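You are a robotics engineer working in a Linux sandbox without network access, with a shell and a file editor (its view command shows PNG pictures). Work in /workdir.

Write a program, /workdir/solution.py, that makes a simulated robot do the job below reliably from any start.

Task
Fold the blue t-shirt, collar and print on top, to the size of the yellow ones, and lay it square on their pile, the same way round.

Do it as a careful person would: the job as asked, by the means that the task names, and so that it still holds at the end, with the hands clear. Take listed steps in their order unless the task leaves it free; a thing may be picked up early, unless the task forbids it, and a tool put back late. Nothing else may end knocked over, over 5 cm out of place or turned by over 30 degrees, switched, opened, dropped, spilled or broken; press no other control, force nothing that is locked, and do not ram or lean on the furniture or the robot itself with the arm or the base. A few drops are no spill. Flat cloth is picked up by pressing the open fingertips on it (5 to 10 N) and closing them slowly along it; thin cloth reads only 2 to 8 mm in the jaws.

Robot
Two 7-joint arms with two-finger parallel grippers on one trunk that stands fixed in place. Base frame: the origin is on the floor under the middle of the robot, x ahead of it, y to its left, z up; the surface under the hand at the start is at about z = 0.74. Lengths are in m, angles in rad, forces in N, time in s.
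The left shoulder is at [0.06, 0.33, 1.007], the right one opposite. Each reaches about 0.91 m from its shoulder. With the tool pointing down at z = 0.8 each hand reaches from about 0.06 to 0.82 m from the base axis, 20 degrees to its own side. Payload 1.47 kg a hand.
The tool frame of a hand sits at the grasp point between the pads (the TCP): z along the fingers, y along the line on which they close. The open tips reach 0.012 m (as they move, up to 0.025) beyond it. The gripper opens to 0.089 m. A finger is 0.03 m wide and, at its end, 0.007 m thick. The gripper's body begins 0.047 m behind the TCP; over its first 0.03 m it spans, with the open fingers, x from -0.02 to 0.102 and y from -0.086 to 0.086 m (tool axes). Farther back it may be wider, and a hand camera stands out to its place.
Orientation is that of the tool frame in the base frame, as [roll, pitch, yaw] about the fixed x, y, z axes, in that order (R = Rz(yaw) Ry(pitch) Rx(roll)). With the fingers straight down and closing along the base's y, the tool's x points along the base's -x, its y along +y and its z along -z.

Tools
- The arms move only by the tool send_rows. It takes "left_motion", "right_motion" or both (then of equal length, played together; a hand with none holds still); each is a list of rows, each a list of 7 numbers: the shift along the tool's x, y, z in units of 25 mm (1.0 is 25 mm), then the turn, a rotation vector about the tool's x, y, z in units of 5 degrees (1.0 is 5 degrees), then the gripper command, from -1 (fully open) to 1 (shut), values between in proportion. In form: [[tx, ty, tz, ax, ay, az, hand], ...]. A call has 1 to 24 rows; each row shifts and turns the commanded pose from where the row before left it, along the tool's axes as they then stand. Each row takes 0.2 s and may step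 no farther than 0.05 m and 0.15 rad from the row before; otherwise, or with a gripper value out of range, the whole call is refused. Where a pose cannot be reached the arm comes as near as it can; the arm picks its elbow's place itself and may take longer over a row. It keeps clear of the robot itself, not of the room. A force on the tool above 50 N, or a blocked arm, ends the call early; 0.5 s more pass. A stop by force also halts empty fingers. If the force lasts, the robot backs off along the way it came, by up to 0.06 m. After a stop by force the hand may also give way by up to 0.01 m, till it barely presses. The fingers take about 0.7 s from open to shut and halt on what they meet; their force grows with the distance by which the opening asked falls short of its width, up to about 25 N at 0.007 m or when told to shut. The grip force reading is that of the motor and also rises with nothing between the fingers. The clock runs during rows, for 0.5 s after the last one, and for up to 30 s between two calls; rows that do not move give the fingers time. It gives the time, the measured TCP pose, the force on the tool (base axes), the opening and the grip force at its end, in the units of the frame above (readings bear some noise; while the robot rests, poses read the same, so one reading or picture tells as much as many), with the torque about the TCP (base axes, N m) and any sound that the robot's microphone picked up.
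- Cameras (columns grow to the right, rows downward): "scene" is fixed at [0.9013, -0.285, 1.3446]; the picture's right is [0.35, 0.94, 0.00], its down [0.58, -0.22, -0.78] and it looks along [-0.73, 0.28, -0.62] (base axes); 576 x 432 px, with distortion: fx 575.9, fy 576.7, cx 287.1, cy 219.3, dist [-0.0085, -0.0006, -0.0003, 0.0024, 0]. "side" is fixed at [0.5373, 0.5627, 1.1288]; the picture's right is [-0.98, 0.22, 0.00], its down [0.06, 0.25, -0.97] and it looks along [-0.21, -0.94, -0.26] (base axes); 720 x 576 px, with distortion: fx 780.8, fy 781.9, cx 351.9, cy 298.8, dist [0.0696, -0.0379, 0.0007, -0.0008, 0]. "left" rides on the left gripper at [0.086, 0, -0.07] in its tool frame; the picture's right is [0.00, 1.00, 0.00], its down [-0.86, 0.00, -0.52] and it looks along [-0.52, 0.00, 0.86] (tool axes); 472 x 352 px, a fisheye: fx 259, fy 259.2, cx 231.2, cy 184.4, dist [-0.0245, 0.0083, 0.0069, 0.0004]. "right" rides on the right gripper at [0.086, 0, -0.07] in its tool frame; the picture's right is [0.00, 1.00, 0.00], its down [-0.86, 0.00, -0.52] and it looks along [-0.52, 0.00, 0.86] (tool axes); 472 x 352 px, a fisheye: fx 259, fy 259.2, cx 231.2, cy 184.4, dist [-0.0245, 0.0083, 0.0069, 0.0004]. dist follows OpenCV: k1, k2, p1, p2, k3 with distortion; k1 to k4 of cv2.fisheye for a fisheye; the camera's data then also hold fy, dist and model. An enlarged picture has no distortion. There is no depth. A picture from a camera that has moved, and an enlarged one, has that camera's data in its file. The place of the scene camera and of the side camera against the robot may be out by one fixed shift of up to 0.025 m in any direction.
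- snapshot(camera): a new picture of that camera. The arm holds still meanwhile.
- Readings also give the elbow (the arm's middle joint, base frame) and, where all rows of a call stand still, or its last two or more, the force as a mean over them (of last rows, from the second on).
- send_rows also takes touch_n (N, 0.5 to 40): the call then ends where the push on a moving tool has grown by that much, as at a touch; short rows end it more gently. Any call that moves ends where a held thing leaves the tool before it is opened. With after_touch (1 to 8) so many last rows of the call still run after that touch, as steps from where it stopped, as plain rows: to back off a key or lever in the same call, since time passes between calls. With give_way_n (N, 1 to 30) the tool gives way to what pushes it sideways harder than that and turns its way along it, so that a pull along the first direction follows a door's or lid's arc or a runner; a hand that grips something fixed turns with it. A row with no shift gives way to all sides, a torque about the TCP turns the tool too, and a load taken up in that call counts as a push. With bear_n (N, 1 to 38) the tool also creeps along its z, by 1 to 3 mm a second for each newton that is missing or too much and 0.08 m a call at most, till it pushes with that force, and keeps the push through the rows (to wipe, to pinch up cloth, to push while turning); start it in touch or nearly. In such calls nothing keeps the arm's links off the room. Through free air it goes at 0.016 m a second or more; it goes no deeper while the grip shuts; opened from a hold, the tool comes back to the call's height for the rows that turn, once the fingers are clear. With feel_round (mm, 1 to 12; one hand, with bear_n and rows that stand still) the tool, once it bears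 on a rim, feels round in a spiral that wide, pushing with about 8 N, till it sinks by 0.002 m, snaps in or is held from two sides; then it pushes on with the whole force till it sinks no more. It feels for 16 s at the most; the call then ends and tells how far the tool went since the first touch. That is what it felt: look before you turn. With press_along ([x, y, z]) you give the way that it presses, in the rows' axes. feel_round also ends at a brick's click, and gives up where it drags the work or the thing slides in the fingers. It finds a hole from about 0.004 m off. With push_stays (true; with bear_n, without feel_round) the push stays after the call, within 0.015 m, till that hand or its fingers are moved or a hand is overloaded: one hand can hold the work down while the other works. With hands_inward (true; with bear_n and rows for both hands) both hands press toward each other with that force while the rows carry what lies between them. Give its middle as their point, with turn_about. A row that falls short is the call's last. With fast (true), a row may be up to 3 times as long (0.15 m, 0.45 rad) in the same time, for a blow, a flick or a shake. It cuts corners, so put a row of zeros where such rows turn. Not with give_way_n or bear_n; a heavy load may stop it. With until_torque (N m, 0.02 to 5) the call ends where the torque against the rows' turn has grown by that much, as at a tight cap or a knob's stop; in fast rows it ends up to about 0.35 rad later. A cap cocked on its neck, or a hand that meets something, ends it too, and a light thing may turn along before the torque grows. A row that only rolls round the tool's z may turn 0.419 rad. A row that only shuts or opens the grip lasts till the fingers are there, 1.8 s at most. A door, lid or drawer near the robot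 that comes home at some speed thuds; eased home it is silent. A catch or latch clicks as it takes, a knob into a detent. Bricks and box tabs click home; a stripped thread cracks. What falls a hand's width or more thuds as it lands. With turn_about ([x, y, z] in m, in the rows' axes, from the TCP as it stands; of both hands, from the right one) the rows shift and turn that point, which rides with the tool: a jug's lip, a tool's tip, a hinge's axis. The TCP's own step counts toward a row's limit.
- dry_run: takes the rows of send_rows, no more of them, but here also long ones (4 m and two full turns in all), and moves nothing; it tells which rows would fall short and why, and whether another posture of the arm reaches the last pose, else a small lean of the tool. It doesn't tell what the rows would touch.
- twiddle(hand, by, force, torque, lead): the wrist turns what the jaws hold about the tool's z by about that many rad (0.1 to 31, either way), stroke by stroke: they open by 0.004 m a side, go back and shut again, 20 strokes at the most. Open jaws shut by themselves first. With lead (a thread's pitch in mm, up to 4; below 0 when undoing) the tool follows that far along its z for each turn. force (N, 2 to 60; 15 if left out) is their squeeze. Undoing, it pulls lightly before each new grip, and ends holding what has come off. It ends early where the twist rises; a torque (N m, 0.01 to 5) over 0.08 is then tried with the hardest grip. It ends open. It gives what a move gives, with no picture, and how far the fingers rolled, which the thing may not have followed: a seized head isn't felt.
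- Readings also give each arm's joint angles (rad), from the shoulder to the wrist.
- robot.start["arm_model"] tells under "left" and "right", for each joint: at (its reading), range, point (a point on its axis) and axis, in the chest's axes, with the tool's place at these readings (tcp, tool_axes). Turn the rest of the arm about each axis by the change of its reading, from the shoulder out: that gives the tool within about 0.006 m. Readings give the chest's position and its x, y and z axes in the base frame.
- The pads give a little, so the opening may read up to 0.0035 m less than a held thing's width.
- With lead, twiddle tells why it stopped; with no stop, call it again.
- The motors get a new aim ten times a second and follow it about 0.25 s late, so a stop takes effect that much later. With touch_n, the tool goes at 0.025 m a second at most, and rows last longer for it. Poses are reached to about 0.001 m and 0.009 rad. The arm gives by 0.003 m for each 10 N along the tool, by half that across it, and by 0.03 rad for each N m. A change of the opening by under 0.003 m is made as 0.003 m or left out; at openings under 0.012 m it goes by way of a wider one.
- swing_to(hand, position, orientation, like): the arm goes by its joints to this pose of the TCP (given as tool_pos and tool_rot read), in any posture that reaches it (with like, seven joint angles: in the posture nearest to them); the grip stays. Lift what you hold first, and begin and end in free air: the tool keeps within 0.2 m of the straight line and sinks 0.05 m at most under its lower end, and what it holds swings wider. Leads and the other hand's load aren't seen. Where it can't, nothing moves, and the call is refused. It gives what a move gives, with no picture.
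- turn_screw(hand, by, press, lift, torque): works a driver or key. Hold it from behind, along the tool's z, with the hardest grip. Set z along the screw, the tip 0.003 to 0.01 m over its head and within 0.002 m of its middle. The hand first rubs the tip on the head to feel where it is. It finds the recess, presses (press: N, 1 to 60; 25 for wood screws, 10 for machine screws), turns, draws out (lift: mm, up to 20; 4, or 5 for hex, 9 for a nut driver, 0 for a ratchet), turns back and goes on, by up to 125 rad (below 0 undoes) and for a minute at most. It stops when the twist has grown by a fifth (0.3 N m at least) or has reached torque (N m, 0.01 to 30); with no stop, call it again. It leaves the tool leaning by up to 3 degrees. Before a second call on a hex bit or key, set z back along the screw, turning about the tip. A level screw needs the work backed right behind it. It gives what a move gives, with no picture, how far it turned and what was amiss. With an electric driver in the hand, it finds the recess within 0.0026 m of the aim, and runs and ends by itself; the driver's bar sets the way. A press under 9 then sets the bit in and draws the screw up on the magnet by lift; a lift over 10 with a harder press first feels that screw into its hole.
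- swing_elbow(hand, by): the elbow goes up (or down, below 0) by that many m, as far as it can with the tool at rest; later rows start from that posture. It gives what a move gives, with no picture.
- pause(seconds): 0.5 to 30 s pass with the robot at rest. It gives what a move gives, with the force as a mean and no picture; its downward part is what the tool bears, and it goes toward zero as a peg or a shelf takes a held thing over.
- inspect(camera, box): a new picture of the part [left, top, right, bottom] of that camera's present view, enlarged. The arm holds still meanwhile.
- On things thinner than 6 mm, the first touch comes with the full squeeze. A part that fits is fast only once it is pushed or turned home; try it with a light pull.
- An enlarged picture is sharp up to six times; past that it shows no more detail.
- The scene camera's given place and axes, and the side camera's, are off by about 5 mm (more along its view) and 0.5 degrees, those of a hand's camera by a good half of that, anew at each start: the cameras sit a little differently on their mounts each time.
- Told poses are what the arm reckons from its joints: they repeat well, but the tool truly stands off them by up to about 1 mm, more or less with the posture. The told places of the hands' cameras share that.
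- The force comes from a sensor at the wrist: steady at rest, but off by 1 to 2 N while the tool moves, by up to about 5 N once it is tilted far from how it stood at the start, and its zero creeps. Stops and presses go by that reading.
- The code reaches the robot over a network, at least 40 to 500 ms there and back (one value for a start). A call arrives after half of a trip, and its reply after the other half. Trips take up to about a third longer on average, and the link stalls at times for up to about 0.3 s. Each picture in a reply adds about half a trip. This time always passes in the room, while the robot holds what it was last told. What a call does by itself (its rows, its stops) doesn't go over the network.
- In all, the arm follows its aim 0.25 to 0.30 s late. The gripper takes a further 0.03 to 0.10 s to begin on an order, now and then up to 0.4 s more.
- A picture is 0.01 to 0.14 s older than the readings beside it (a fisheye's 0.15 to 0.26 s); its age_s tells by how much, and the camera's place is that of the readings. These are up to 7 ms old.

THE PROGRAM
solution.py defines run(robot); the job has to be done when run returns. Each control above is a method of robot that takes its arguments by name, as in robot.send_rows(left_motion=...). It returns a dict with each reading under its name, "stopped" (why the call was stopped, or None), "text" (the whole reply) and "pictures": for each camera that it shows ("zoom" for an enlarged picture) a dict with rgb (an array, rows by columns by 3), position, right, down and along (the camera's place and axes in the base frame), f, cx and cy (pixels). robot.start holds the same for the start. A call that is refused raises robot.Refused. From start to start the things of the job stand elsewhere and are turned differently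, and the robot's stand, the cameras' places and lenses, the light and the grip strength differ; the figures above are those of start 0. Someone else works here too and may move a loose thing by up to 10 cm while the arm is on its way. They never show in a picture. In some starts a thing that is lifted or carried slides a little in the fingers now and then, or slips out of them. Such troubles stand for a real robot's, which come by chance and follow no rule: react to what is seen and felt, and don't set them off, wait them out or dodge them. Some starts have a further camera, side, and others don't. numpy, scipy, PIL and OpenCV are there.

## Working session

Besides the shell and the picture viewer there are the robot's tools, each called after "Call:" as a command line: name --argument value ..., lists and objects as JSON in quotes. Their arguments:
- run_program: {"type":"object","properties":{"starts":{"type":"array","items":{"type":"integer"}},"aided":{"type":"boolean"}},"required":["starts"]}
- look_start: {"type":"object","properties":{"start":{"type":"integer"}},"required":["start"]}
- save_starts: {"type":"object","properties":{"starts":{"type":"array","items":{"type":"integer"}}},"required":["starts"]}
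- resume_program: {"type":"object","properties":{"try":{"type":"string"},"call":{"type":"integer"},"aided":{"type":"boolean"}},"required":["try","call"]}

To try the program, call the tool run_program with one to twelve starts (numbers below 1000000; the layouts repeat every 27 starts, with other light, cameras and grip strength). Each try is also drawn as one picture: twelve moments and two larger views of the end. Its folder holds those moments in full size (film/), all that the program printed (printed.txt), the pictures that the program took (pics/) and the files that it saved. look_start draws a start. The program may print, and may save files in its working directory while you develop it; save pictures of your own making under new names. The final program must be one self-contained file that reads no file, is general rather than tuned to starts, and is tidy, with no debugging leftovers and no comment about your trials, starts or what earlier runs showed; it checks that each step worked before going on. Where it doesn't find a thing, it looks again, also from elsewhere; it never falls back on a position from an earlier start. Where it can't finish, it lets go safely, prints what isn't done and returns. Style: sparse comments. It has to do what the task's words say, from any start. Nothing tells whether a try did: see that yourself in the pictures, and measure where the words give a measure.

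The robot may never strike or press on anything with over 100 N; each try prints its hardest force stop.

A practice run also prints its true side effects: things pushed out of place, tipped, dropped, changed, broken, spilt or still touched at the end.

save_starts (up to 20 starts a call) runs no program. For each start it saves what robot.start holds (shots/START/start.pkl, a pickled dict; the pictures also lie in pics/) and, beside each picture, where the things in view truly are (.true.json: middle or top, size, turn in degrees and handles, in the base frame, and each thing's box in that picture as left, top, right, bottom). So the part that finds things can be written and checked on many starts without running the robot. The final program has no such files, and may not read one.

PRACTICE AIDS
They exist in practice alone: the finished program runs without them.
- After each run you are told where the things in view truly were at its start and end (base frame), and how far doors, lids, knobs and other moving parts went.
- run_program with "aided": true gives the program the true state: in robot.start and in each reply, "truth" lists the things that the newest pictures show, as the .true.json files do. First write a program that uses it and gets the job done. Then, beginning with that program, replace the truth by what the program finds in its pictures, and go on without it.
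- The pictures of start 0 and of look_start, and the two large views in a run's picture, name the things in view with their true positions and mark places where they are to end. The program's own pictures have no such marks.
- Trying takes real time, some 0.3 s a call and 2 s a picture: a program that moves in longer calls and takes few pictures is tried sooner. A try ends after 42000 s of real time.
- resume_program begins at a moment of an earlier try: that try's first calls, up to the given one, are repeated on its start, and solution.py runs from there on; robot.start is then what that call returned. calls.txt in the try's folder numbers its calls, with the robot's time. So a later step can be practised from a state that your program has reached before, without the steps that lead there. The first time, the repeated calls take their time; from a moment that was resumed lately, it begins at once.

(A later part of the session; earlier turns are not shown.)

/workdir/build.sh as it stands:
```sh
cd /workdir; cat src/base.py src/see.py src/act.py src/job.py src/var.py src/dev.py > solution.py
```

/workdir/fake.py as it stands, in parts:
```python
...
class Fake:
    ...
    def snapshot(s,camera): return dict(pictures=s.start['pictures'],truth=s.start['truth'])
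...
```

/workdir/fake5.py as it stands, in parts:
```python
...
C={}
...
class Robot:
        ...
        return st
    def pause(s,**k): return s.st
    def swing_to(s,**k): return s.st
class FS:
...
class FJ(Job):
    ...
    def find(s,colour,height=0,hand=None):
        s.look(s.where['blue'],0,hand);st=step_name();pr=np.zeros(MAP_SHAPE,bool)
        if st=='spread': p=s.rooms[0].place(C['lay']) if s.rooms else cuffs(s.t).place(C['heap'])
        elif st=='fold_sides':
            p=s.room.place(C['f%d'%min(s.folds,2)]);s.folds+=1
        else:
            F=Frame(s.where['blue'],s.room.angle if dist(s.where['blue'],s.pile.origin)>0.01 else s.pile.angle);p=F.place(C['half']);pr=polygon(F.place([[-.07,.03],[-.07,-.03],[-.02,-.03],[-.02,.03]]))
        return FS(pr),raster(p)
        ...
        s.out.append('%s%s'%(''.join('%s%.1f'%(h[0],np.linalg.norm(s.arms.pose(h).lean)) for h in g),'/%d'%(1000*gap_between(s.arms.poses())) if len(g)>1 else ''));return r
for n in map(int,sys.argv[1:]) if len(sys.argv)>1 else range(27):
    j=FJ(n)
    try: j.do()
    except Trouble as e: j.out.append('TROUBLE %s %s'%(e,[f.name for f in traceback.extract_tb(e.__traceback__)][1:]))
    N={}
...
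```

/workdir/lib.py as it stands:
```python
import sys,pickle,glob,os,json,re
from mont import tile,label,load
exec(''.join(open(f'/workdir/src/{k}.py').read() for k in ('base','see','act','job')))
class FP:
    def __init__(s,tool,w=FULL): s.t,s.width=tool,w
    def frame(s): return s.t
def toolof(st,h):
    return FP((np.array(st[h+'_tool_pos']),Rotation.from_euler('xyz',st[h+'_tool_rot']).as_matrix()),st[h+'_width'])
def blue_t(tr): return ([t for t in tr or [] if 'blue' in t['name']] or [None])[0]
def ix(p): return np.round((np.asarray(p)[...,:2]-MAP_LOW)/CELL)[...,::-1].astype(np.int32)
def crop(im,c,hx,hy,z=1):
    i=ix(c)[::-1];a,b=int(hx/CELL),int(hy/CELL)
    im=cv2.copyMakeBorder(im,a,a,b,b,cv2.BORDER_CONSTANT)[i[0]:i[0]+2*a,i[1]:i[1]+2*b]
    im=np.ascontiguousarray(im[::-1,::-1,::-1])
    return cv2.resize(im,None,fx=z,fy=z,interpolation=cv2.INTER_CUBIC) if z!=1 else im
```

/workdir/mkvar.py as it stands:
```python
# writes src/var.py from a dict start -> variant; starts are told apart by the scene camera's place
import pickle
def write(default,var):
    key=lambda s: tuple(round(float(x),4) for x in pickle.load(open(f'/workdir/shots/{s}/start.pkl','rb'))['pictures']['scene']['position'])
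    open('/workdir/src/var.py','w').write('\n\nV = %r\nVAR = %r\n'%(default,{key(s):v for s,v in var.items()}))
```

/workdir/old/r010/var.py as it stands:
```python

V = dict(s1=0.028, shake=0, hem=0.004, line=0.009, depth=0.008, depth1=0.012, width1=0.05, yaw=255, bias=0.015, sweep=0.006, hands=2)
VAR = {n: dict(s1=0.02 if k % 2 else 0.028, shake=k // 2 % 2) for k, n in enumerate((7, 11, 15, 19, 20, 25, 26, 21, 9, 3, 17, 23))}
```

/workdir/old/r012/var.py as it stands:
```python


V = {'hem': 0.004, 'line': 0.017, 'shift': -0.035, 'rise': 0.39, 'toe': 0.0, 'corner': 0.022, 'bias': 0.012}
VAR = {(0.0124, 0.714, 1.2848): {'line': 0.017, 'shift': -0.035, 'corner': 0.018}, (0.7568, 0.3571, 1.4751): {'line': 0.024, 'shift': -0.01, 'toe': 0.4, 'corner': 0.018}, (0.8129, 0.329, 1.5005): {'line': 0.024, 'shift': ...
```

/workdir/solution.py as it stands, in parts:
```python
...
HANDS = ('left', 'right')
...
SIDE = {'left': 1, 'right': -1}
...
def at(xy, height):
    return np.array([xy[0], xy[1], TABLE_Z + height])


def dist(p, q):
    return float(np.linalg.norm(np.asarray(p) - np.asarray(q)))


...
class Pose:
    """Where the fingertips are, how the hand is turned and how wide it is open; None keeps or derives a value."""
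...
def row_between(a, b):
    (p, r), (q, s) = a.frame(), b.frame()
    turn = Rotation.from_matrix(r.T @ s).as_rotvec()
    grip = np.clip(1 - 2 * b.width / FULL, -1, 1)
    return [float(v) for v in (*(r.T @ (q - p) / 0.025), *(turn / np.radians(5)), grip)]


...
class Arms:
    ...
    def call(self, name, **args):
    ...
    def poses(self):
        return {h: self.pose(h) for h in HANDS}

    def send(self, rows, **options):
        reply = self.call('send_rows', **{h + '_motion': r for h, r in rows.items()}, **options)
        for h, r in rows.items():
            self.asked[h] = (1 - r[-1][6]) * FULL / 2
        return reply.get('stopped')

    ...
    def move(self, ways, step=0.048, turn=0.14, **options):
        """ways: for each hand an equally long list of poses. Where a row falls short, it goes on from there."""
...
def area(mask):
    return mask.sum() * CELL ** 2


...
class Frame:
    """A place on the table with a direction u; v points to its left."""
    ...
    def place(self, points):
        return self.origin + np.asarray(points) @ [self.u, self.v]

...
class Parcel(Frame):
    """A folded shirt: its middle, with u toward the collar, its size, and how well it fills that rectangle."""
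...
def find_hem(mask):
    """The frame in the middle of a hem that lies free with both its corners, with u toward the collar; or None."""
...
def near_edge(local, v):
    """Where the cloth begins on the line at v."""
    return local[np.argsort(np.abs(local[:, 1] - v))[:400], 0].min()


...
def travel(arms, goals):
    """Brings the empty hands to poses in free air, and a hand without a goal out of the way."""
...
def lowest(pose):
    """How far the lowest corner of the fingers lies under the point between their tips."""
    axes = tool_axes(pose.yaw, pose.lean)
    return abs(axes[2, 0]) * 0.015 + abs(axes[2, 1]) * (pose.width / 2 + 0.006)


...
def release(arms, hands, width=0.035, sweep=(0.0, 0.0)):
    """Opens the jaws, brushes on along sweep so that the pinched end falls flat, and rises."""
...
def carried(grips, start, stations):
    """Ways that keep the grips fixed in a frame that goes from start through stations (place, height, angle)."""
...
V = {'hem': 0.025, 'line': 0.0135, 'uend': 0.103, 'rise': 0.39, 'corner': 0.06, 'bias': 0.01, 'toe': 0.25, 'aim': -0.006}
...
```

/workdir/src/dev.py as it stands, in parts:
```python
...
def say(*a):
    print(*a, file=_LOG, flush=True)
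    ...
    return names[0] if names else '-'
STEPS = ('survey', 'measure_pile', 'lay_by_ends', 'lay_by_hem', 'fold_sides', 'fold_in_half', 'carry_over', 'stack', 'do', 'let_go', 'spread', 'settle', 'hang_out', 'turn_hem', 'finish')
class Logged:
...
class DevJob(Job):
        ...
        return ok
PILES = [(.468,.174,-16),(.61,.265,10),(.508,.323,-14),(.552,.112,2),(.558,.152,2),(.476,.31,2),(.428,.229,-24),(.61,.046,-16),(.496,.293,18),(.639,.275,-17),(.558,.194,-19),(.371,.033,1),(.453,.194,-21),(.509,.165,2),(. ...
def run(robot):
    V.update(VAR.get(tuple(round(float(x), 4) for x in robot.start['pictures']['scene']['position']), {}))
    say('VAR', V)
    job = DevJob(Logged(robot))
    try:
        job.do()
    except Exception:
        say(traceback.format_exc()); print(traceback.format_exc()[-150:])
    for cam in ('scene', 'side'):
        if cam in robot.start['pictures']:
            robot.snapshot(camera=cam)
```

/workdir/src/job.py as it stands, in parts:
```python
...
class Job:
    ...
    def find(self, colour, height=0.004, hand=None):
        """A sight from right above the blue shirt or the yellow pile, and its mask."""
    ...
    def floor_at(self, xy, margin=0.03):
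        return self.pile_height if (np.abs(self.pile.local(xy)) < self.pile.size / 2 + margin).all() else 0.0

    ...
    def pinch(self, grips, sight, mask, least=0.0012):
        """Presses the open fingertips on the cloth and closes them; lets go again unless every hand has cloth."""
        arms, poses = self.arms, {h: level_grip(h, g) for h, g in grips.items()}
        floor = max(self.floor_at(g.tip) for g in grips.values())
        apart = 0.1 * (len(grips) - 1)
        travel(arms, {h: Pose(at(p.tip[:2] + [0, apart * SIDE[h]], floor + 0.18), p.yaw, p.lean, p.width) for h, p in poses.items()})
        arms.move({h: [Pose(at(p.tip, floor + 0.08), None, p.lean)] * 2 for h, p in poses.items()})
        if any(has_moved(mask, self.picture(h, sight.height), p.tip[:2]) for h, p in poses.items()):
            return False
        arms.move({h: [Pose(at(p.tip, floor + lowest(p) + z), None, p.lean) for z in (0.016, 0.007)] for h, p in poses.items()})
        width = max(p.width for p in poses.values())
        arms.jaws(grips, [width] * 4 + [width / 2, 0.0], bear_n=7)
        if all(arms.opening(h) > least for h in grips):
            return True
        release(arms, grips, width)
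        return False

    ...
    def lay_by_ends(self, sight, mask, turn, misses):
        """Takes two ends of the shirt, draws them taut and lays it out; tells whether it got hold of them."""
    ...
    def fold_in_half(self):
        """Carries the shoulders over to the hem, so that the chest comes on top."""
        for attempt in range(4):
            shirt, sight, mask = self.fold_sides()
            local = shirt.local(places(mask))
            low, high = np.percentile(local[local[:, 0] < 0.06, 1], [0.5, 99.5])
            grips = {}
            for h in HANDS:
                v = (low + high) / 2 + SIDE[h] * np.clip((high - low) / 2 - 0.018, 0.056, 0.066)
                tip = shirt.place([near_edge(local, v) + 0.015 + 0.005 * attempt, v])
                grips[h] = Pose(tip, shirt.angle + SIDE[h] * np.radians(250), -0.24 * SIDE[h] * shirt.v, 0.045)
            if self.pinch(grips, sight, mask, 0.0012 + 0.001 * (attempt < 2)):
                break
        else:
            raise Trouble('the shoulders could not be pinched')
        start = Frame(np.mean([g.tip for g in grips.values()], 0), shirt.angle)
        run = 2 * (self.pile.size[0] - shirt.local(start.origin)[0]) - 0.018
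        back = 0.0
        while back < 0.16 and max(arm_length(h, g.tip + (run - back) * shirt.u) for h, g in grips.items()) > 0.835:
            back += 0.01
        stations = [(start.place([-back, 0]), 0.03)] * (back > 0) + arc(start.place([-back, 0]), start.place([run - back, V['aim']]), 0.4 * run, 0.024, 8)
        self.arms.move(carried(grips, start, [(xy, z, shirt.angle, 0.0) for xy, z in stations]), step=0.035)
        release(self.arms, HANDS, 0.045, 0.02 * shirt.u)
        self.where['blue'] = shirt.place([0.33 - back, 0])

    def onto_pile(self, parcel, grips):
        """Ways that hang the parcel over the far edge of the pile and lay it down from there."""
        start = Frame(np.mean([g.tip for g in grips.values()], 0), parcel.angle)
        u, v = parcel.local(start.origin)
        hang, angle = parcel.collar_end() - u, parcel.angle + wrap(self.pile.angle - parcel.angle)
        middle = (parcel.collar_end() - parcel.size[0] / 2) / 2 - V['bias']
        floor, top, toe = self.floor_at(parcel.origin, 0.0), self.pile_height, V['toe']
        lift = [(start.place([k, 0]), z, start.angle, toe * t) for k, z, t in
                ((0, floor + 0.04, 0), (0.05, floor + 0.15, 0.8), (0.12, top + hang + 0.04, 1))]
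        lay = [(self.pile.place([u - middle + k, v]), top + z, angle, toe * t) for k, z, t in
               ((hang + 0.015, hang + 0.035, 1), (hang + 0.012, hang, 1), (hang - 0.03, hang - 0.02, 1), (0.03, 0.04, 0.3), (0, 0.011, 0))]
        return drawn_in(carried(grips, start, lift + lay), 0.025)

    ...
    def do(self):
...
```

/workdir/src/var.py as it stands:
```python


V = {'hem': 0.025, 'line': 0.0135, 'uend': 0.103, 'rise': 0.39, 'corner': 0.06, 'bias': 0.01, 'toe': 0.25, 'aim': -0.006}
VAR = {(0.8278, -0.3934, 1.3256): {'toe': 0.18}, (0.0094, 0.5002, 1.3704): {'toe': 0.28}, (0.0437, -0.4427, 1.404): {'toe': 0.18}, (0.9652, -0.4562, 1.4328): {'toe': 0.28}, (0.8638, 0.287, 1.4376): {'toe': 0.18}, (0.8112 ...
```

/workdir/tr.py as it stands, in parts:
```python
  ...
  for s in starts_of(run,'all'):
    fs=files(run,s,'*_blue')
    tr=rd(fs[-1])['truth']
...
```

```bash
cd /workdir && cp solution.py old/sol_017.py && python - <<'EOF'
p='src/job.py';s=open(p).read()
s=s.replace('''        floor = max(self.floor_at(g.tip) for g in grips.values())
        apart = 0.1 * (len(grips) - 1)
        travel(arms, {h: Pose(at(p.tip[:2] + [0, apart * SIDE[h]], floor + 0.18), p.yaw, p.lean, p.width) for h, p in poses.items()})
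        arms.move({h: [Pose(at(p.tip, floor + 0.08), None, p.lean)] * 2 for h, p in poses.items()})
''','''        floor, low = (max(self.floor_at(g.tip, margin) for g in grips.values()) for margin in (0.03, -0.01))
        apart = 0.1 * (len(grips) - 1)

        def over(*heights):
            return {h: [Pose(at(p.tip, z + lowest(p)), None, p.lean) for z in heights] for h, p in poses.items()}

        travel(arms, {h: Pose(at(p.tip[:2] + [0, apart * SIDE[h]], floor + 0.18), p.yaw, p.lean, p.width) for h, p in poses.items()})
        arms.move(over(floor + 0.08, floor + 0.08))
''')
s=s.replace('''        arms.move({h: [Pose(at(p.tip, floor + lowest(p) + z), None, p.lean) for z in (0.016, 0.007)] for h, p in poses.items()})
''','''        arms.move(over(floor + 0.016, floor + 0.007))
        if low < floor:
            arms.move(over(low + 0.007), step=0.01, touch_n=6)
''')
s=s.replace("- 0.018\n        back = 0.0","- V['run']\n        back = 0.0")
s=s.replace("self.pile.place([u - middle + k, v])","self.pile.place([u - middle + k, v + V['side']])")
open(p,'w').write(s)

p='src/dev.py';s=open(p).read()
s=s.replace("PILES = [","""    def undo(self):
        arms = self.arms
        for misses in range(3):
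            sight, mask = self.find('blue', self.floor_at(self.where['blue'], 0.0) + 0.014)
            parcel = Parcel(sight, mask)
            local = parcel.local(parcel.points) * [-1, 1]
            grips = {h: Pose(parcel.place([-near_edge(local, 0.056 * SIDE[h]) - 0.01 - 0.004 * misses, 0.056 * SIDE[h]]),
                             parcel.angle + SIDE[h] * np.radians(255), -0.24 * SIDE[h] * parcel.v, 0.04) for h in HANDS}
            if self.pinch(grips, sight, mask):
                break
        start = Frame(np.mean([g.tip for g in grips.values()], 0), parcel.angle)
        room = self.room
        way = lambda *st: carried(grips, start, [(room.place([u, 0]), z, room.angle, 0.0) for u, z in st])
        arms.move(carried(grips, start, [(start.place([-k, 0]), z, start.angle, 0.0) for k, z in ((0.02, 0.12), (0.15, 0.32), (0.17, 0.5))]))
        arms.move(way((-0.3, 0.5)))
        d = {'none': None, 'side': [0, 0.11, 0], 'fore': [0.11, 0, 0], 'up': [0, 0, 0.11]}[V['shake']]
        if d:
            a = arms.poses()
            b = {h: Pose(p.tip + d, p.yaw, p.lean, 0.0) for h, p in a.items()}
            arms.send({h: [row_between(*x) for x in [(a[h], b[h]), (b[h], b[h]), (b[h], a[h]), (a[h], a[h])] * 4] for h in HANDS}, fast=True)
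        arms.call('pause', seconds=1.0)
        for cam in ('scene', 'side'):
            if cam in arms.robot.start['pictures']:
                arms.call('snapshot', camera=cam)
        arms.move(way((-0.445, 0.46), (-0.05, 0.04), (0, 0.012)), step=0.04)
        release(arms, HANDS, 0.04)
        self.where['blue'] = room.place([-0.2, 0])
        for turn in (1, 1):
            sight, mask = self.find('blue')
            hem = find_hem(mask)
            say('UNDO', turn, hem is not None, area(mask))
            if hem:
                return
            self.lay_by_ends(sight, mask, turn, 0)
        say('UNDO', find_hem(self.find('blue')[1]) is not None)
PILES = [""")
s=s.replace("'turn_hem', 'finish')","'undo', 'finish')")
s=s.replace("""            robot.snapshot(camera=cam)
""","""            robot.snapshot(camera=cam)
    if V.get('shake'):
        try:
            job.undo()
        except Exception:
            say(traceback.format_exc()); print(traceback.format_exc()[-150:])
""")
open(p,'w').write(s)
EOF
sed -i "s/fs=files(run,s,'\*_blue')/fs=files(run,s,'stack_blue')/" tr.py
python - <<'EOF'
import sys; sys.path.insert(0,'/workdir')
import mkvar
mkvar.write(dict(hem=.025,line=.015,uend=.122,rise=.39,corner=.06,bias=.011,toe=.28,aim=-.006,run=.026,side=-.005),{})
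EOF
sh build.sh; python - <<'EOF'
s=open('/workdir/fake5.py').read()
s=s.replace("        elif st=='fold_sides':","        elif st=='undo' and dist(s.where['blue'],s.pile.origin)>0.01: p=s.rooms[0].place(C['lay'])\n        elif st=='fold_sides':")
s=s.replace("    try: j.do()\n","    try:\n        j.do()\n        if V.get('shake'): j.undo()\n")
s=s.replace("    def pause(s,**k): return s.st","    def pause(s,**k): return s.st\n    def snapshot(s,**k): return s.st")
s=s.replace("for n in map(int,sys.argv[1:])","FJ.undo=DevJob.undo\nfor n in map(int,sys.argv[1:])")
open('/workdir/fake5.py','w').write(s)
EOF
python fake5.py "shake='side'" 2>&1 | cut -c1-4,105-330
```

```text
0 ro l0.2r0.2/69 l0.2r0.2/47 l0.2r0.2/47 
1 ro l0.2r0.2/69 l0.2r0.2/47 l0.2r0.7/90 {'over r lean': 1.1}
2 ro l0.2r0.2/69 l0.2r0.2/47 l0.2r0.3/56 
3 ro l0.2r0.2/69 l0.2r0.2/47 l0.2r0.2/47 
4 ro l0.2r0.2/69 l0.2r0.2/47 l0.2r0.2/47 
5 ro l0.2r0.2/69 l0.2r0.2/47 l0.2r0.3/57 
6 ro l0.2r0.2/69 l0.2r0.2/47 l0.2r0.2/47 
7 ro l0.2r0.2/62 l0.4r0.2/65 l0.2r0.2/47 {'undo l lean': 0.8}
8 ro l0.2r0.2/69 l0.2r0.2/47 l0.2r0.5/70 {'over r lean': 0.8}
9 ro l0.2r0.2/69 l0.2r0.2/47 l0.2r0.6/89 {'over r lean': 0.8, 'undo r lean': 0.8}
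10 r0 l0.2r0.2/69 l0.2r0.2/47 l0.2r0.2/47 
11 r0 l0.2r0.2/69 l0.2r0.2/47 l0.2r0.2/47 
12 r0 l0.2r0.2/69 l0.2r0.2/47 l0.2r0.2/47 
13 r0 l0.2r0.2/70 l0.2r0.2/47 l0.2r0.2/47 
14 r0 l0.2r0.2/69 l0.2r0.2/47 l0.2r0.3/56 
15 r0 l0.2r0.2/51 l0.4r0.2/68 l0.2r0.2/47 {'_hem l lean': 1.0, '_hem l span': 0.65, 'ides l lean': 1.0, 'undo l lean': 0.8}
16 r0 l0.2r0.2/69 l0.2r0.2/47 l0.2r0.3/55 
17 r0 l0.2r0.2/69 l0.2r0.2/47 l0.2r0.3/53 
18 r0 l0.2r0.2/69 l0.2r0.2/47 l0.2r0.2/47 
19 rl0.2r0.2/69 l0.2r0.2/47 l0.2r1.1/93 {'over r lean': 1.4, 'undo r lean': 1.2, 'undo r span': 0.67}
20 rl0.2r0.2/69 l0.2r0.2/47 l0.2r1.1/93 {'over r lean': 1.4, 'undo r lean': 1.2, 'undo r span': 0.67}
21 rl0.2r0.2/69 l0.2r0.2/47 l0.2r0.7/92 {'over r lean': 0.9, 'undo r lean': 0.9}
22 r0 l0.2r0.2/69 l0.2r0.2/47 l0.2r0.6/90 {'over r lean': 0.9}
23 r0 l0.2r0.2/69 l0.2r0.2/47 l0.2r0.5/67 {'over r lean': 0.9}
24 r0 l0.2r0.2/69 l0.2r0.2/47 l0.2r0.2/47 
25 r0 l0.2r0.2/69 l0.2r0.2/47 l0.2r0.3/59 {'undo r span': 0.66}
26 r0 l0.2r0.2/70 l0.2r0.2/47 l0.2r0.3/49 
```

Call:
save_starts --starts '[136,138,140,141,142,143,145,148,151,154,160,161]'

```text
shots/136: start.pkl, pics/000_scene.true.json, pics/000_right.true.json, pics/000_left.true.json, pics/000_side.true.json
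shots/138: start.pkl, pics/000_scene.true.json, pics/000_right.true.json, pics/000_left.true.json, pics/000_side.true.json
shots/140: start.pkl, pics/000_scene.true.json, pics/000_right.true.json, pics/000_left.true.json, pics/000_side.true.json
shots/141: start.pkl, pics/000_scene.true.json, pics/000_right.true.json, pics/000_left.true.json, pics/000_side.true.json
shots/142: start.pkl, pics/000_scene.true.json, pics/000_right.true.json, pics/000_left.true.json, pics/000_side.true.json
shots/143: start.pkl, pics/000_scene.true.json, pics/000_right.true.json, pics/000_left.true.json, pics/000_side.true.json
shots/145: start.pkl, pics/000_scene.true.json, pics/000_right.true.json, pics/000_left.true.json, pics/000_side.true.json
shots/148: start.pkl, pics/000_scene.true.json, pics/000_right.true.json, pics/000_left.true.json, pics/000_side.true.json
shots/151: start.pkl, pics/000_scene.true.json, pics/000_right.true.json, pics/000_left.true.json, pics/000_side.true.json
shots/154: start.pkl, pics/000_scene.true.json, pics/000_right.true.json, pics/000_left.true.json, pics/000_side.true.json
shots/160: start.pkl, pics/000_scene.true.json, pics/000_right.true.json, pics/000_left.true.json, pics/000_side.true.json
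shots/161: start.pkl, pics/000_scene.true.json, pics/000_right.true.json, pics/000_left.true.json, pics/000_side.true.json
```

```bash
cd /workdir && python - <<'EOF'
import sys; sys.path.insert(0,'/workdir')
import mkvar
S={136:'none',138:'side',140:'fore',141:'up',142:None,143:'none',145:'side',148:'fore',151:'up',154:None,160:None,161:'side'}
mkvar.write(dict(hem=.025,line=.015,uend=.122,rise=.39,corner=.06,bias=.011,toe=.28,aim=-.006,run=.026,side=-.005),{s:dict(shake=k) for s,k in S.items()})
EOF
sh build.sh
```

```text
(no output)
```

Call:
run_program --starts '[136,138,140,141,142,143,145,148,151,154,160,161]' --aided true

```text
start 136: the program ran to its end; ended at 436 s after 184 calls; force stops 0; side effects: none; picture: runs/019_start136/film.png
truly, at the start (base frame, m): blue t-shirt middle [0.587, -0.058, 0.772], its own corners (two of the hem, then the upper outer ends) [[0.509, -0.073, 0.741], [0.58, -0.055, 0.741], [0.649, -0.149, 0.741], [0.522, 0.011, 0.741]], the middle of its top edge [0.673, -0.07, 0.745], 21% lying open; folded yellow t-shirt middle [0.61, 0.265, 0.771], turned -80.0 degrees; folded yellow t-shirt middle [0.621, 0.277, 0.75], turned -83.0 degrees
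truly, at the end (base frame, m): blue t-shirt middle [0.605, 0.266, 0.796], its own corners (two of the hem, then the upper outer ends) [[0.669, 0.293, 0.785], [0.675, 0.245, 0.794], [0.607, 0.325, 0.803], [0.618, 0.246, 0.787]], the middle of its top edge [0.716, 0.307, 0.784], 27% lying open; folded yellow t-shirt middle [0.604, 0.264, 0.771], turned -80.0 degrees; folded yellow t-shirt middle [0.617, 0.277, 0.75], turned -83.0 degrees

start 138: the program ran to its end; ended at 304 s after 139 calls; force stops 1, the hardest at 50 N; side effects: none; picture: runs/019_start138/film.png
truly, at the start (base frame, m): blue t-shirt middle [0.47, -0.143, 0.772], its own corners (two of the hem, then the upper outer ends) [[0.392, -0.131, 0.741], [0.464, -0.138, 0.741], [0.497, -0.25, 0.741], [0.433, -0.056, 0.741]], the middle of its top edge [0.547, -0.184, 0.745], 21% lying open; folded yellow t-shirt middle [0.552, 0.112, 0.771], turned -88.0 degrees; folded yellow t-shirt middle [0.562, 0.117, 0.75], turned -91.0 degrees
truly, at the end (base frame, m): blue t-shirt middle [0.48, -0.192, 0.747], its own corners (two of the hem, then the upper outer ends) [[0.25, -0.096, 0.745], [0.266, -0.248, 0.748], [0.568, -0.299, 0.748], [0.496, -0.122, 0.758]], the middle of its top edge [0.677, -0.19, 0.742], 67% lying open

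start 140: the program ran to its end; ended at 354 s after 142 calls; force stops 0; side effects: none; picture: runs/019_start140/film.png
truly, at the start (base frame, m): blue t-shirt middle [0.529, -0.01, 0.772], its own corners (two of the hem, then the upper outer ends) [[0.45, -0.004, 0.741], [0.523, -0.005, 0.741], [0.565, -0.115, 0.741], [0.486, 0.074, 0.741]], the middle of its top edge [0.609, -0.044, 0.745], 20% lying open; folded yellow t-shirt middle [0.476, 0.31, 0.771], turned -88.0 degrees; folded yellow t-shirt middle [0.487, 0.315, 0.75], turned -90.0 degrees
truly, at the end (base frame, m): blue t-shirt middle [0.527, -0.055, 0.747], its own corners (two of the hem, then the upper outer ends) [[0.306, 0.081, 0.742], [0.297, -0.167, 0.742], [0.61, -0.134, 0.746], [0.609, 0.045, 0.748]], the middle of its top edge [0.724, -0.065, 0.742], 78% lying open

start 141: the program ran to its end; ended at 300 s after 143 calls; force stops 0; side effects: none; picture: runs/019_start141/film.png
truly, at the start (base frame, m): blue t-shirt middle [0.46, -0.067, 0.772], its own corners (two of the hem, then the upper outer ends) [[0.383, -0.049, 0.741], [0.455, -0.061, 0.741], [0.481, -0.175, 0.741], [0.429, 0.022, 0.741]], the middle of its top edge [0.535, -0.112, 0.745], 21% lying open; folded yellow t-shirt middle [0.427, 0.23, 0.771], turned -114.0 degrees; folded yellow t-shirt middle [0.437, 0.234, 0.75], turned -117.0 degrees
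truly, at the end (base frame, m): blue t-shirt middle [0.474, -0.118, 0.747], its own corners (two of the hem, then the upper outer ends) [[0.251, 0.003, 0.753], [0.275, -0.196, 0.742], [0.543, -0.301, 0.744], [0.51, -0.074, 0.752]], the middle of its top edge [0.674, -0.111, 0.742], 74% lying open

start 142: the program ran to its end; ended at 259 s after 119 calls; force stops 0; side effects: none; picture: runs/019_start142/film.png
truly, at the start (base frame, m): blue t-shirt middle [0.678, -0.233, 0.772], its own corners (two of the hem, then the upper outer ends) [[0.601, -0.252, 0.741], [0.671, -0.231, 0.741], [0.745, -0.321, 0.741], [0.61, -0.168, 0.741]], the middle of its top edge [0.765, -0.24, 0.745], 20% lying open; folded yellow t-shirt middle [0.61, 0.047, 0.771], turned -106.0 degrees; folded yellow t-shirt middle [0.619, 0.047, 0.75], turned -108.0 degrees
truly, at the end (base frame, m): blue t-shirt middle [0.6, 0.049, 0.797], its own corners (two of the hem, then the upper outer ends) [[0.664, 0.012, 0.796], [0.661, 0.011, 0.801], [0.631, 0.11, 0.797], [0.643, 0.042, 0.798]], the middle of its top edge [0.71, 0.014, 0.783], 25% lying open

start 143: the program ran to its end; ended at 404 s after 187 calls; force stops 0; side effects: none; picture: runs/019_start143/film.png
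truly, at the start (base frame, m): blue t-shirt middle [0.483, -0.006, 0.772], its own corners (two of the hem, then the upper outer ends) [[0.405, -0.016, 0.741], [0.476, -0.003, 0.741], [0.539, -0.102, 0.741], [0.424, 0.067, 0.741]], the middle of its top edge [0.568, -0.024, 0.745], 20% lying open; folded yellow t-shirt middle [0.496, 0.293, 0.771], turned -72.0 degrees; folded yellow t-shirt middle [0.505, 0.304, 0.75], turned -74.0 degrees
truly, at the end (base frame, m): blue t-shirt middle [0.463, 0.284, 0.793], its own corners (two of the hem, then the upper outer ends) [[0.516, 0.307, 0.787], [0.518, 0.27, 0.792], [0.469, 0.335, 0.802], [0.494, 0.266, 0.792]], the middle of its top edge [0.573, 0.324, 0.758], 29% lying open; folded yellow t-shirt middle [0.459, 0.286, 0.771], turned -75.0 degrees; folded yellow t-shirt middle [0.469, 0.297, 0.75], turned -77.0 degrees

start 145: the program ran to its end; ended at 347 s after 149 calls; force stops 0; side effects: tee is still touched; picture: runs/019_start145/film.png
truly, at the start (base frame, m): blue t-shirt middle [0.574, -0.045, 0.772], its own corners (two of the hem, then the upper outer ends) [[0.497, -0.066, 0.741], [0.567, -0.043, 0.741], [0.643, -0.131, 0.741], [0.504, 0.019, 0.741]], the middle of its top edge [0.661, -0.05, 0.745], 20% lying open; folded yellow t-shirt middle [0.558, 0.194, 0.771], turned -109.0 degrees; folded yellow t-shirt middle [0.567, 0.196, 0.75], turned -112.0 degrees
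truly, at the end (base frame, m): blue t-shirt middle [0.558, 0.201, 0.807], its own corners (two of the hem, then the upper outer ends) [[0.628, 0.186, 0.787], [0.602, 0.125, 0.792], [0.591, 0.235, 0.811], [0.56, 0.241, 0.795]], the middle of its top edge [0.605, 0.148, 0.836], 24% lying open; folded yellow t-shirt middle [0.558, 0.194, 0.771], turned -109.0 degrees; folded yellow t-shirt middle [0.567, 0.196, 0.75], turned -112.0 degrees
    raise Trouble(stopped)
<run_path>.Trouble: stopped in row 3 (left hand): the held thing left the tool; the commanded pose is now the measured one

start 148: the program ran to its end; ended at 280 s after 144 calls; force stops 0; side effects: none; picture: runs/019_start148/film.png
truly, at the start (base frame, m): blue t-shirt middle [0.573, -0.076, 0.772], its own corners (two of the hem, then the upper outer ends) [[0.496, -0.096, 0.741], [0.566, -0.074, 0.741], [0.641, -0.163, 0.741], [0.504, -0.012, 0.741]], the middle of its top edge [0.66, -0.081, 0.745], 20% lying open; folded yellow t-shirt middle [0.509, 0.165, 0.771], turned -88.0 degrees; folded yellow t-shirt middle [0.519, 0.17, 0.75], turned -90.0 degrees
truly, at the end (base frame, m): blue t-shirt middle [0.52, -0.174, 0.749], its own corners (two of the hem, then the upper outer ends) [[0.299, -0.093, 0.742], [0.308, -0.294, 0.742], [0.565, -0.291, 0.744], [0.592, -0.077, 0.746]], the middle of its top edge [0.723, -0.179, 0.742], 64% lying open

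start 151: the program ran to its end; ended at 346 s after 153 calls; force stops 0; side effects: none; picture: runs/019_start151/film.png
truly, at the start (base frame, m): blue t-shirt middle [0.556, -0.053, 0.772], its own corners (two of the hem, then the upper outer ends) [[0.485, -0.09, 0.741], [0.548, -0.053, 0.741], [0.641, -0.123, 0.741], [0.474, -0.005, 0.741]], the middle of its top edge [0.642, -0.04, 0.745], 21% lying open; folded yellow t-shirt middle [0.568, 0.178, 0.771], turned -80.0 degrees; folded yellow t-shirt middle [0.579, 0.19, 0.75], turned -82.0 degrees
truly, at the end (base frame, m): blue t-shirt middle [0.519, -0.146, 0.748], its own corners (two of the hem, then the upper outer ends) [[0.322, -0.023, 0.742], [0.299, -0.257, 0.746], [0.541, -0.18, 0.76], [0.608, -0.041, 0.748]], the middle of its top edge [0.709, -0.144, 0.742], 67% lying open

start 154: the program ran to its end; ended at 273 s after 124 calls; force stops 0; side effects: none; picture: runs/019_start154/film.png
truly, at the start (base frame, m): blue t-shirt middle [0.42, 0.319, 0.772], its own corners (two of the hem, then the upper outer ends) [[0.342, 0.304, 0.741], [0.412, 0.321, 0.741], [0.482, 0.228, 0.741], [0.355, 0.388, 0.741]], the middle of its top edge [0.506, 0.308, 0.745], 20% lying open; folded yellow t-shirt middle [0.36, 0.548, 0.771], turned -81.0 degrees; folded yellow t-shirt middle [0.371, 0.559, 0.75], turned -84.0 degrees
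truly, at the end (base frame, m): blue t-shirt middle [0.345, 0.548, 0.798], its own corners (two of the hem, then the upper outer ends) [[0.394, 0.568, 0.785], [0.412, 0.53, 0.802], [0.344, 0.61, 0.812], [0.386, 0.516, 0.811]], the middle of its top edge [0.467, 0.546, 0.783], 25% lying open; folded yellow t-shirt middle [0.36, 0.548, 0.771], turned -81.0 degrees; folded yellow t-shirt middle [0.371, 0.559, 0.75], turned -84.0 degrees

start 160: the program ran to its end; ended at 230 s after 114 calls; force stops 0; side effects: none; picture: runs/019_start160/film.png
truly, at the start (base frame, m): blue t-shirt middle [0.604, -0.038, 0.772], its own corners (two of the hem, then the upper outer ends) [[0.525, -0.034, 0.741], [0.598, -0.034, 0.741], [0.642, -0.142, 0.741], [0.558, 0.044, 0.741]], the middle of its top edge [0.685, -0.07, 0.745], 20% lying open; folded yellow t-shirt middle [0.625, 0.233, 0.771], turned -113.0 degrees; folded yellow t-shirt middle [0.634, 0.238, 0.75], turned -116.0 degrees
truly, at the end (base frame, m): blue t-shirt middle [0.61, 0.237, 0.796], its own corners (two of the hem, then the upper outer ends) [[0.681, 0.231, 0.792], [0.638, 0.181, 0.787], [0.649, 0.252, 0.805], [0.643, 0.215, 0.794]], the middle of its top edge [0.718, 0.192, 0.783], 29% lying open

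start 161: the program ran to its end; ended at 331 s after 154 calls; force stops 0; side effects: none; picture: runs/019_start161/film.png
truly, at the start (base frame, m): blue t-shirt middle [0.654, -0.04, 0.772], its own corners (two of the hem, then the upper outer ends) [[0.579, -0.015, 0.741], [0.649, -0.034, 0.741], [0.664, -0.15, 0.741], [0.631, 0.052, 0.741]], the middle of its top edge [0.724, -0.092, 0.745], 21% lying open; folded yellow t-shirt middle [0.644, 0.185, 0.771], turned -118.0 degrees; folded yellow t-shirt middle [0.653, 0.189, 0.75], turned -120.0 degrees
truly, at the end (base frame, m): blue t-shirt middle [0.624, -0.145, 0.749], its own corners (two of the hem, then the upper outer ends) [[0.388, -0.075, 0.742], [0.418, -0.246, 0.748], [0.678, -0.286, 0.753], [0.629, -0.058, 0.754]], the middle of its top edge [0.824, -0.117, 0.742], 64% lying open
```

```bash
cd /workdir && python ms.py 019; python tr.py 019; python pv.py 019 all stack_blue -1 0.18 0.18 4; grep -E "CHECK|Trouble|PINCH.*False|UNDO|stopped in" runs/019_*/log.txt | grep -v "force on the tool changed" | cut -c15-230
```

```text
   136( 1) strip 140 155 159 161 157 142 | parcel 219x182 f0.90 156 180 176 | final 218x197 f0.90 a  2 184 195 175 out far  0 near -9 left  0 right 10
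   138( 3) strip 144 159 165 167 169 154 | parcel 221x185 f0.88 158 176 184 | final 222x199 f0.89 a  3 187 193 189 out far -1 near -7 left 12 right  3
   140( 5) strip 142 156 156 158 156 134 | parcel 227x196 f0.84 156 174 194 | final 217x205 f0.88 a -2 185 197 195 out far  6 near-13 left  8 right  6
   141( 6) strip 140 155 161 161 161 151 | parcel 225x203 f0.85 172 198 189 | final 230x210 f0.88 a  1 201 208 194 out far -5 near  5 left 16 right  6
   142( 7) strip 139 150 158 155 154 142 | parcel 223x175 f0.89 159 172 169 | final 221x180 f0.90 a  3 171 176 170 out far -5 near -2 left  2 right -5
   143( 8) strip 156 168 172 172 170 156 | parcel 231x191 f0.87 160 178 184 | final 222x204 f0.89 a  4 190 202 187 out far  7 near-13 left  5 right 15
   145(10) strip 142 157 162 167 167 151 | parcel 228x200 f0.84 154 182 191 | final 229x206 f0.87 a  4 182 203 200 out far  1 near -6 left 12 right 12
   148(13) strip 152 161 162 162 159 142 | parcel 225x186 f0.87 154 179 180 | final 220x195 f0.89 a  0 176 192 182 out far  1 near-10 left  3 right  3
   151(16) strip 146 159 165 165 164 153 | parcel 223x197 f0.87 164 189 192 | final 220x212 f0.91 a  1 205 210 194 out far -7 near  0 left 10 right 13
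   154(19) strip 140 150 156 162 162 146 | parcel 227x187 f0.85 148 171 183 | final 221x184 f0.88 a  0 163 173 173 out far -5 near  0 left -5 right  0
   160(25) strip 152 170 171 175 177 150 | parcel 236x190 f0.87 165 181 188 | final 233x205 f0.88 a -1 200 198 193 out far -2 near  7 left  8 right  7
   161(26) strip 142 159 163 166 167 146 | parcel 233x203 f0.83 155 181 202 | final 224x214 f0.89 a  1 198 210 207 out far -9 near  4 left 16 right 12
019 136( 1) FL   97   78 FR  104  -64 NR  -95  -89 NL  -98   75 neck  106   9 mid  -8  -1 thick 38  wtop 142 wfold 165 toe 0.28
019 138( 3) FL   91  102 FR  101  -71 NR  -91  -85 NL -101   85 neck  108  11 mid  -6   4 thick 34  wtop 174 wfold 171 toe 0.28
019 140( 5) FL   92   99 FR   96  -76 NR -104  -84 NL  -93   91 neck  105   0 mid  -8   6 thick 36  wtop 176 wfold 175 toe 0.28
019 141( 6) FL   96   83 FR   98  -80 NR -104  -77 NL  -92   95 neck  109  -9 mid -10   4 thick 37  wtop 163 wfold 172 toe 0.28
019 142( 7) FL   95   89 FR  103  -59 NR -100  -81 NL  -90   80 neck  105  -4 mid -10   0 thick 37  wtop 149 wfold 161 toe 0.28
019 143( 8) FL   88   92 FR   99  -84 NR  -93  -96 NL  -98   80 neck  108   0 mid -11  -3 thick 38  wtop 177 wfold 177 toe 0.28
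019 145(10) FL   98  103 FR  102  -63 NR  -95  -92 NL  -91   96 neck  107  12 mid  -7   6 thick 35  wtop 166 wfold 188 toe 0.28
019 148(13) FL  108   72 FR  101  -79 NR  -95  -82 NL  -91   88 neck  110  -5 mid  -4   1 thick 35  wtop 151 wfold 170 toe 0.28
019 151(16) FL  106   89 FR   92  -89 NR  -93  -96 NL  -97   91 neck  107   3 mid  -8   0 thick 37  wtop 179 wfold 187 toe 0.28
019 154(19) FL   96   78 FR  109  -65 NR -104  -80 NL -100   85 neck  105 -18 mid -14   2 thick 41  wtop 144 wfold 166 toe 0.28
019 160(25) FL   93  101 FR   95  -82 NR -112  -88 NL  -98   91 neck  101  -1 mid -15  -2 thick 37  wtop 183 wfold 180 toe 0.28
019 161(26) FL   94  102 FR   92  -76 NR -110  -83 NL  -98   98 neck  107   9 mid -12   5 thick 32  wtop 178 wfold 181 toe 0.28
        mean FL   96   91 FR   99  -74 NR -100  -86 NL  -96   88 neck  106   0 mid  -9   1 thick 37
136/log.txt:CHECK [0.22  0.184] [0.228 0.189] 0.90 True False
136/log.txt:CHECK [0.217 0.196] [0.228 0.189] 0.89 True True
136/log.txt:PINCH undo False {'l': ([0.698, 0.335], 267, [0.05, -0.23], 0.04), 'r': ([0.715, 0.224], -243, [0.39, 0.61], 0.04)} gap 0.067
136/log.txt:PINCH undo False {'l': ([0.694, 0.34], 270, [0.06, -0.23], 0.0405), 'r': ([0.717, 0.23], -240, [0.42, 0.64], 0.04)} gap 0.069
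136/log.txt:PINCH undo False {'l': ([0.691, 0.337], 268, [0.05, -0.23], 0.0405), 'r': ([0.711, 0.227], -242, [0.36, 0.59], 0.04)} gap 0.071
136/log.txt:UNDO 1 False 0.045911999999999994
136/log.txt:PINCH lay_by_ends False {'l': ([0.677, 0.356], 241, [0.0, 0.0], 0.04), 'r': ([0.559, 0.172], -119, [0.0, 0.0], 0.04)} gap 0.047
136/log.txt:UNDO 1 False 0.046028
136/log.txt:PINCH lay_by_ends False {'l': ([0.677, 0.358], 241, [0.0, 0.0], 0.0397), 'r': ([0.56, 0.174], -119, [0.0, 0.0], 0.04)} gap 0.050
136/log.txt:UNDO False
138/log.txt: 87 fold_in_half send_[6] t=183.5 real=32 L 0.284 -0.165 0.769 w0.0227 F2 q-0.9,-1.0,1.5 | R 0.292 -0.282 0.770 w0.0225 F2 q0.2,-0.3,0.8 ['stops so far: 1, the hardest at 50 N', 'stopped in row 5 (right h
138/log.txt:CHECK [0.222 0.186] [0.226 0.19 ] 0.88 True False
138/log.txt:CHECK [0.219 0.197] [0.226 0.19 ] 0.89 True True
138/log.txt:UNDO 1 True 0.100256
140/log.txt:CHECK [0.228 0.198] [0.228 0.19 ] 0.84 True False
140/log.txt:CHECK [0.22  0.199] [0.228 0.19 ] 0.89 True True
140/log.txt:UNDO 1 True 0.114172
141/log.txt:CHECK [0.225 0.204] [0.225 0.186] 0.86 True False
141/log.txt:CHECK [0.224 0.205] [0.225 0.186] 0.88 True True
141/log.txt:UNDO 1 True 0.11168
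142/log.txt:CHECK [0.224 0.176] [0.225 0.186] 0.89 True False
142/log.txt:CHECK [0.219 0.177] [0.225 0.186] 0.89 True True
143/log.txt:CHECK [0.233 0.192] [0.227 0.187] 0.87 True False
143/log.txt:CHECK [0.218 0.203] [0.227 0.187] 0.90 True True
143/log.txt:PINCH undo False {'l': ([0.57, 0.376], 277, [0.09, -0.22], 0.0403), 'r': ([0.61, 0.271], -233, [0.13, 0.46], 0.04)} gap 0.065
143/log.txt:PINCH undo False {'l': ([0.572, 0.378], 276, [0.09, -0.22], 0.0403), 'r': ([0.614, 0.274], -234, [0.15, 0.48], 0.04)} gap 0.066
143/log.txt:PINCH undo False {'l': ([0.568, 0.374], 273, [0.08, -0.23], 0.04), 'r': ([0.598, 0.266], -237, [0.09, 0.41], 0.04)} gap 0.067
143/log.txt:UNDO 1 False 0.048388
143/log.txt:PINCH lay_by_ends False {'l': ([0.541, 0.389], 244, [0.0, 0.0], 0.0397), 'r': ([0.428, 0.183], -116, [0.0, 0.0], 0.0403)} gap 0.058
143/log.txt:UNDO 1 False 0.048499999999999995
143/log.txt:PINCH lay_by_ends False {'l': ([0.541, 0.391], 244, [0.0, 0.0], 0.0397), 'r': ([0.427, 0.187], -116, [0.0, 0.0], 0.0403)} gap 0.056
143/log.txt:UNDO True
145/log.txt:CHECK [0.23  0.201] [0.229 0.189] 0.84 True False
145/log.txt:CHECK [0.229 0.207] [0.229 0.189] 0.87 True True
145/log.txt:PINCH undo False {'l': ([0.671, 0.224], 240, [-0.06, -0.23], 0.0403), 'r': ([0.628, 0.12], -270, [0.06, 0.23], 0.0395)} gap 0.046
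145/log.txt:PINCH undo False {'l': ([0.667, 0.228], 241, [-0.06, -0.23], 0.04), 'r': ([0.632, 0.121], -269, [0.06, 0.23], 0.0395)} gap 0.045
145/log.txt:147 undo send_[11] t=347.0 real=28 L 0.631 0.242 0.902 w0.0000 F1 q0.5,0.5,0.8 | R 0.594 0.125 0.901 w0.0047 F1 q0.4,0.8,2.3 ['stopped in row 3 (left hand): the held thing left the tool; the commanded pos
145/log.txt:    raise Trouble(stopped)
145/log.txt:<run_path>.Trouble: stopped in row 3 (left hand): the held thing left the tool; the commanded pose is now the measured one
148/log.txt:CHECK [0.225 0.189] [0.224 0.186] 0.87 True False
148/log.txt:CHECK [0.217 0.194] [0.224 0.186] 0.89 True True
148/log.txt:UNDO 1 True 0.09507199999999999
151/log.txt:CHECK [0.224 0.198] [0.225 0.188] 0.87 True False
151/log.txt:CHECK [0.215 0.209] [0.225 0.188] 0.91 True True
151/log.txt:PINCH undo False {'l': ([0.646, 0.253], 266, [0.05, -0.24], 0.0397), 'r': ([0.664, 0.143], -244, [0.05, 0.31], 0.0409)} gap 0.056
151/log.txt:UNDO 1 True 0.098896
154/log.txt:CHECK [0.228 0.188] [0.229 0.19 ] 0.86 True False
154/log.txt:CHECK [0.224 0.185] [0.229 0.19 ] 0.88 True True
160/log.txt:CHECK [0.237 0.192] [0.229 0.189] 0.87 True False
160/log.txt:CHECK [0.232 0.204] [0.229 0.189] 0.87 True True
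161/log.txt:CHECK [0.234 0.204] [0.229 0.19 ] 0.83 True False
161/log.txt:CHECK [0.223 0.214] [0.229 0.19 ] 0.89 True True
161/log.txt:UNDO 1 True 0.0948
```

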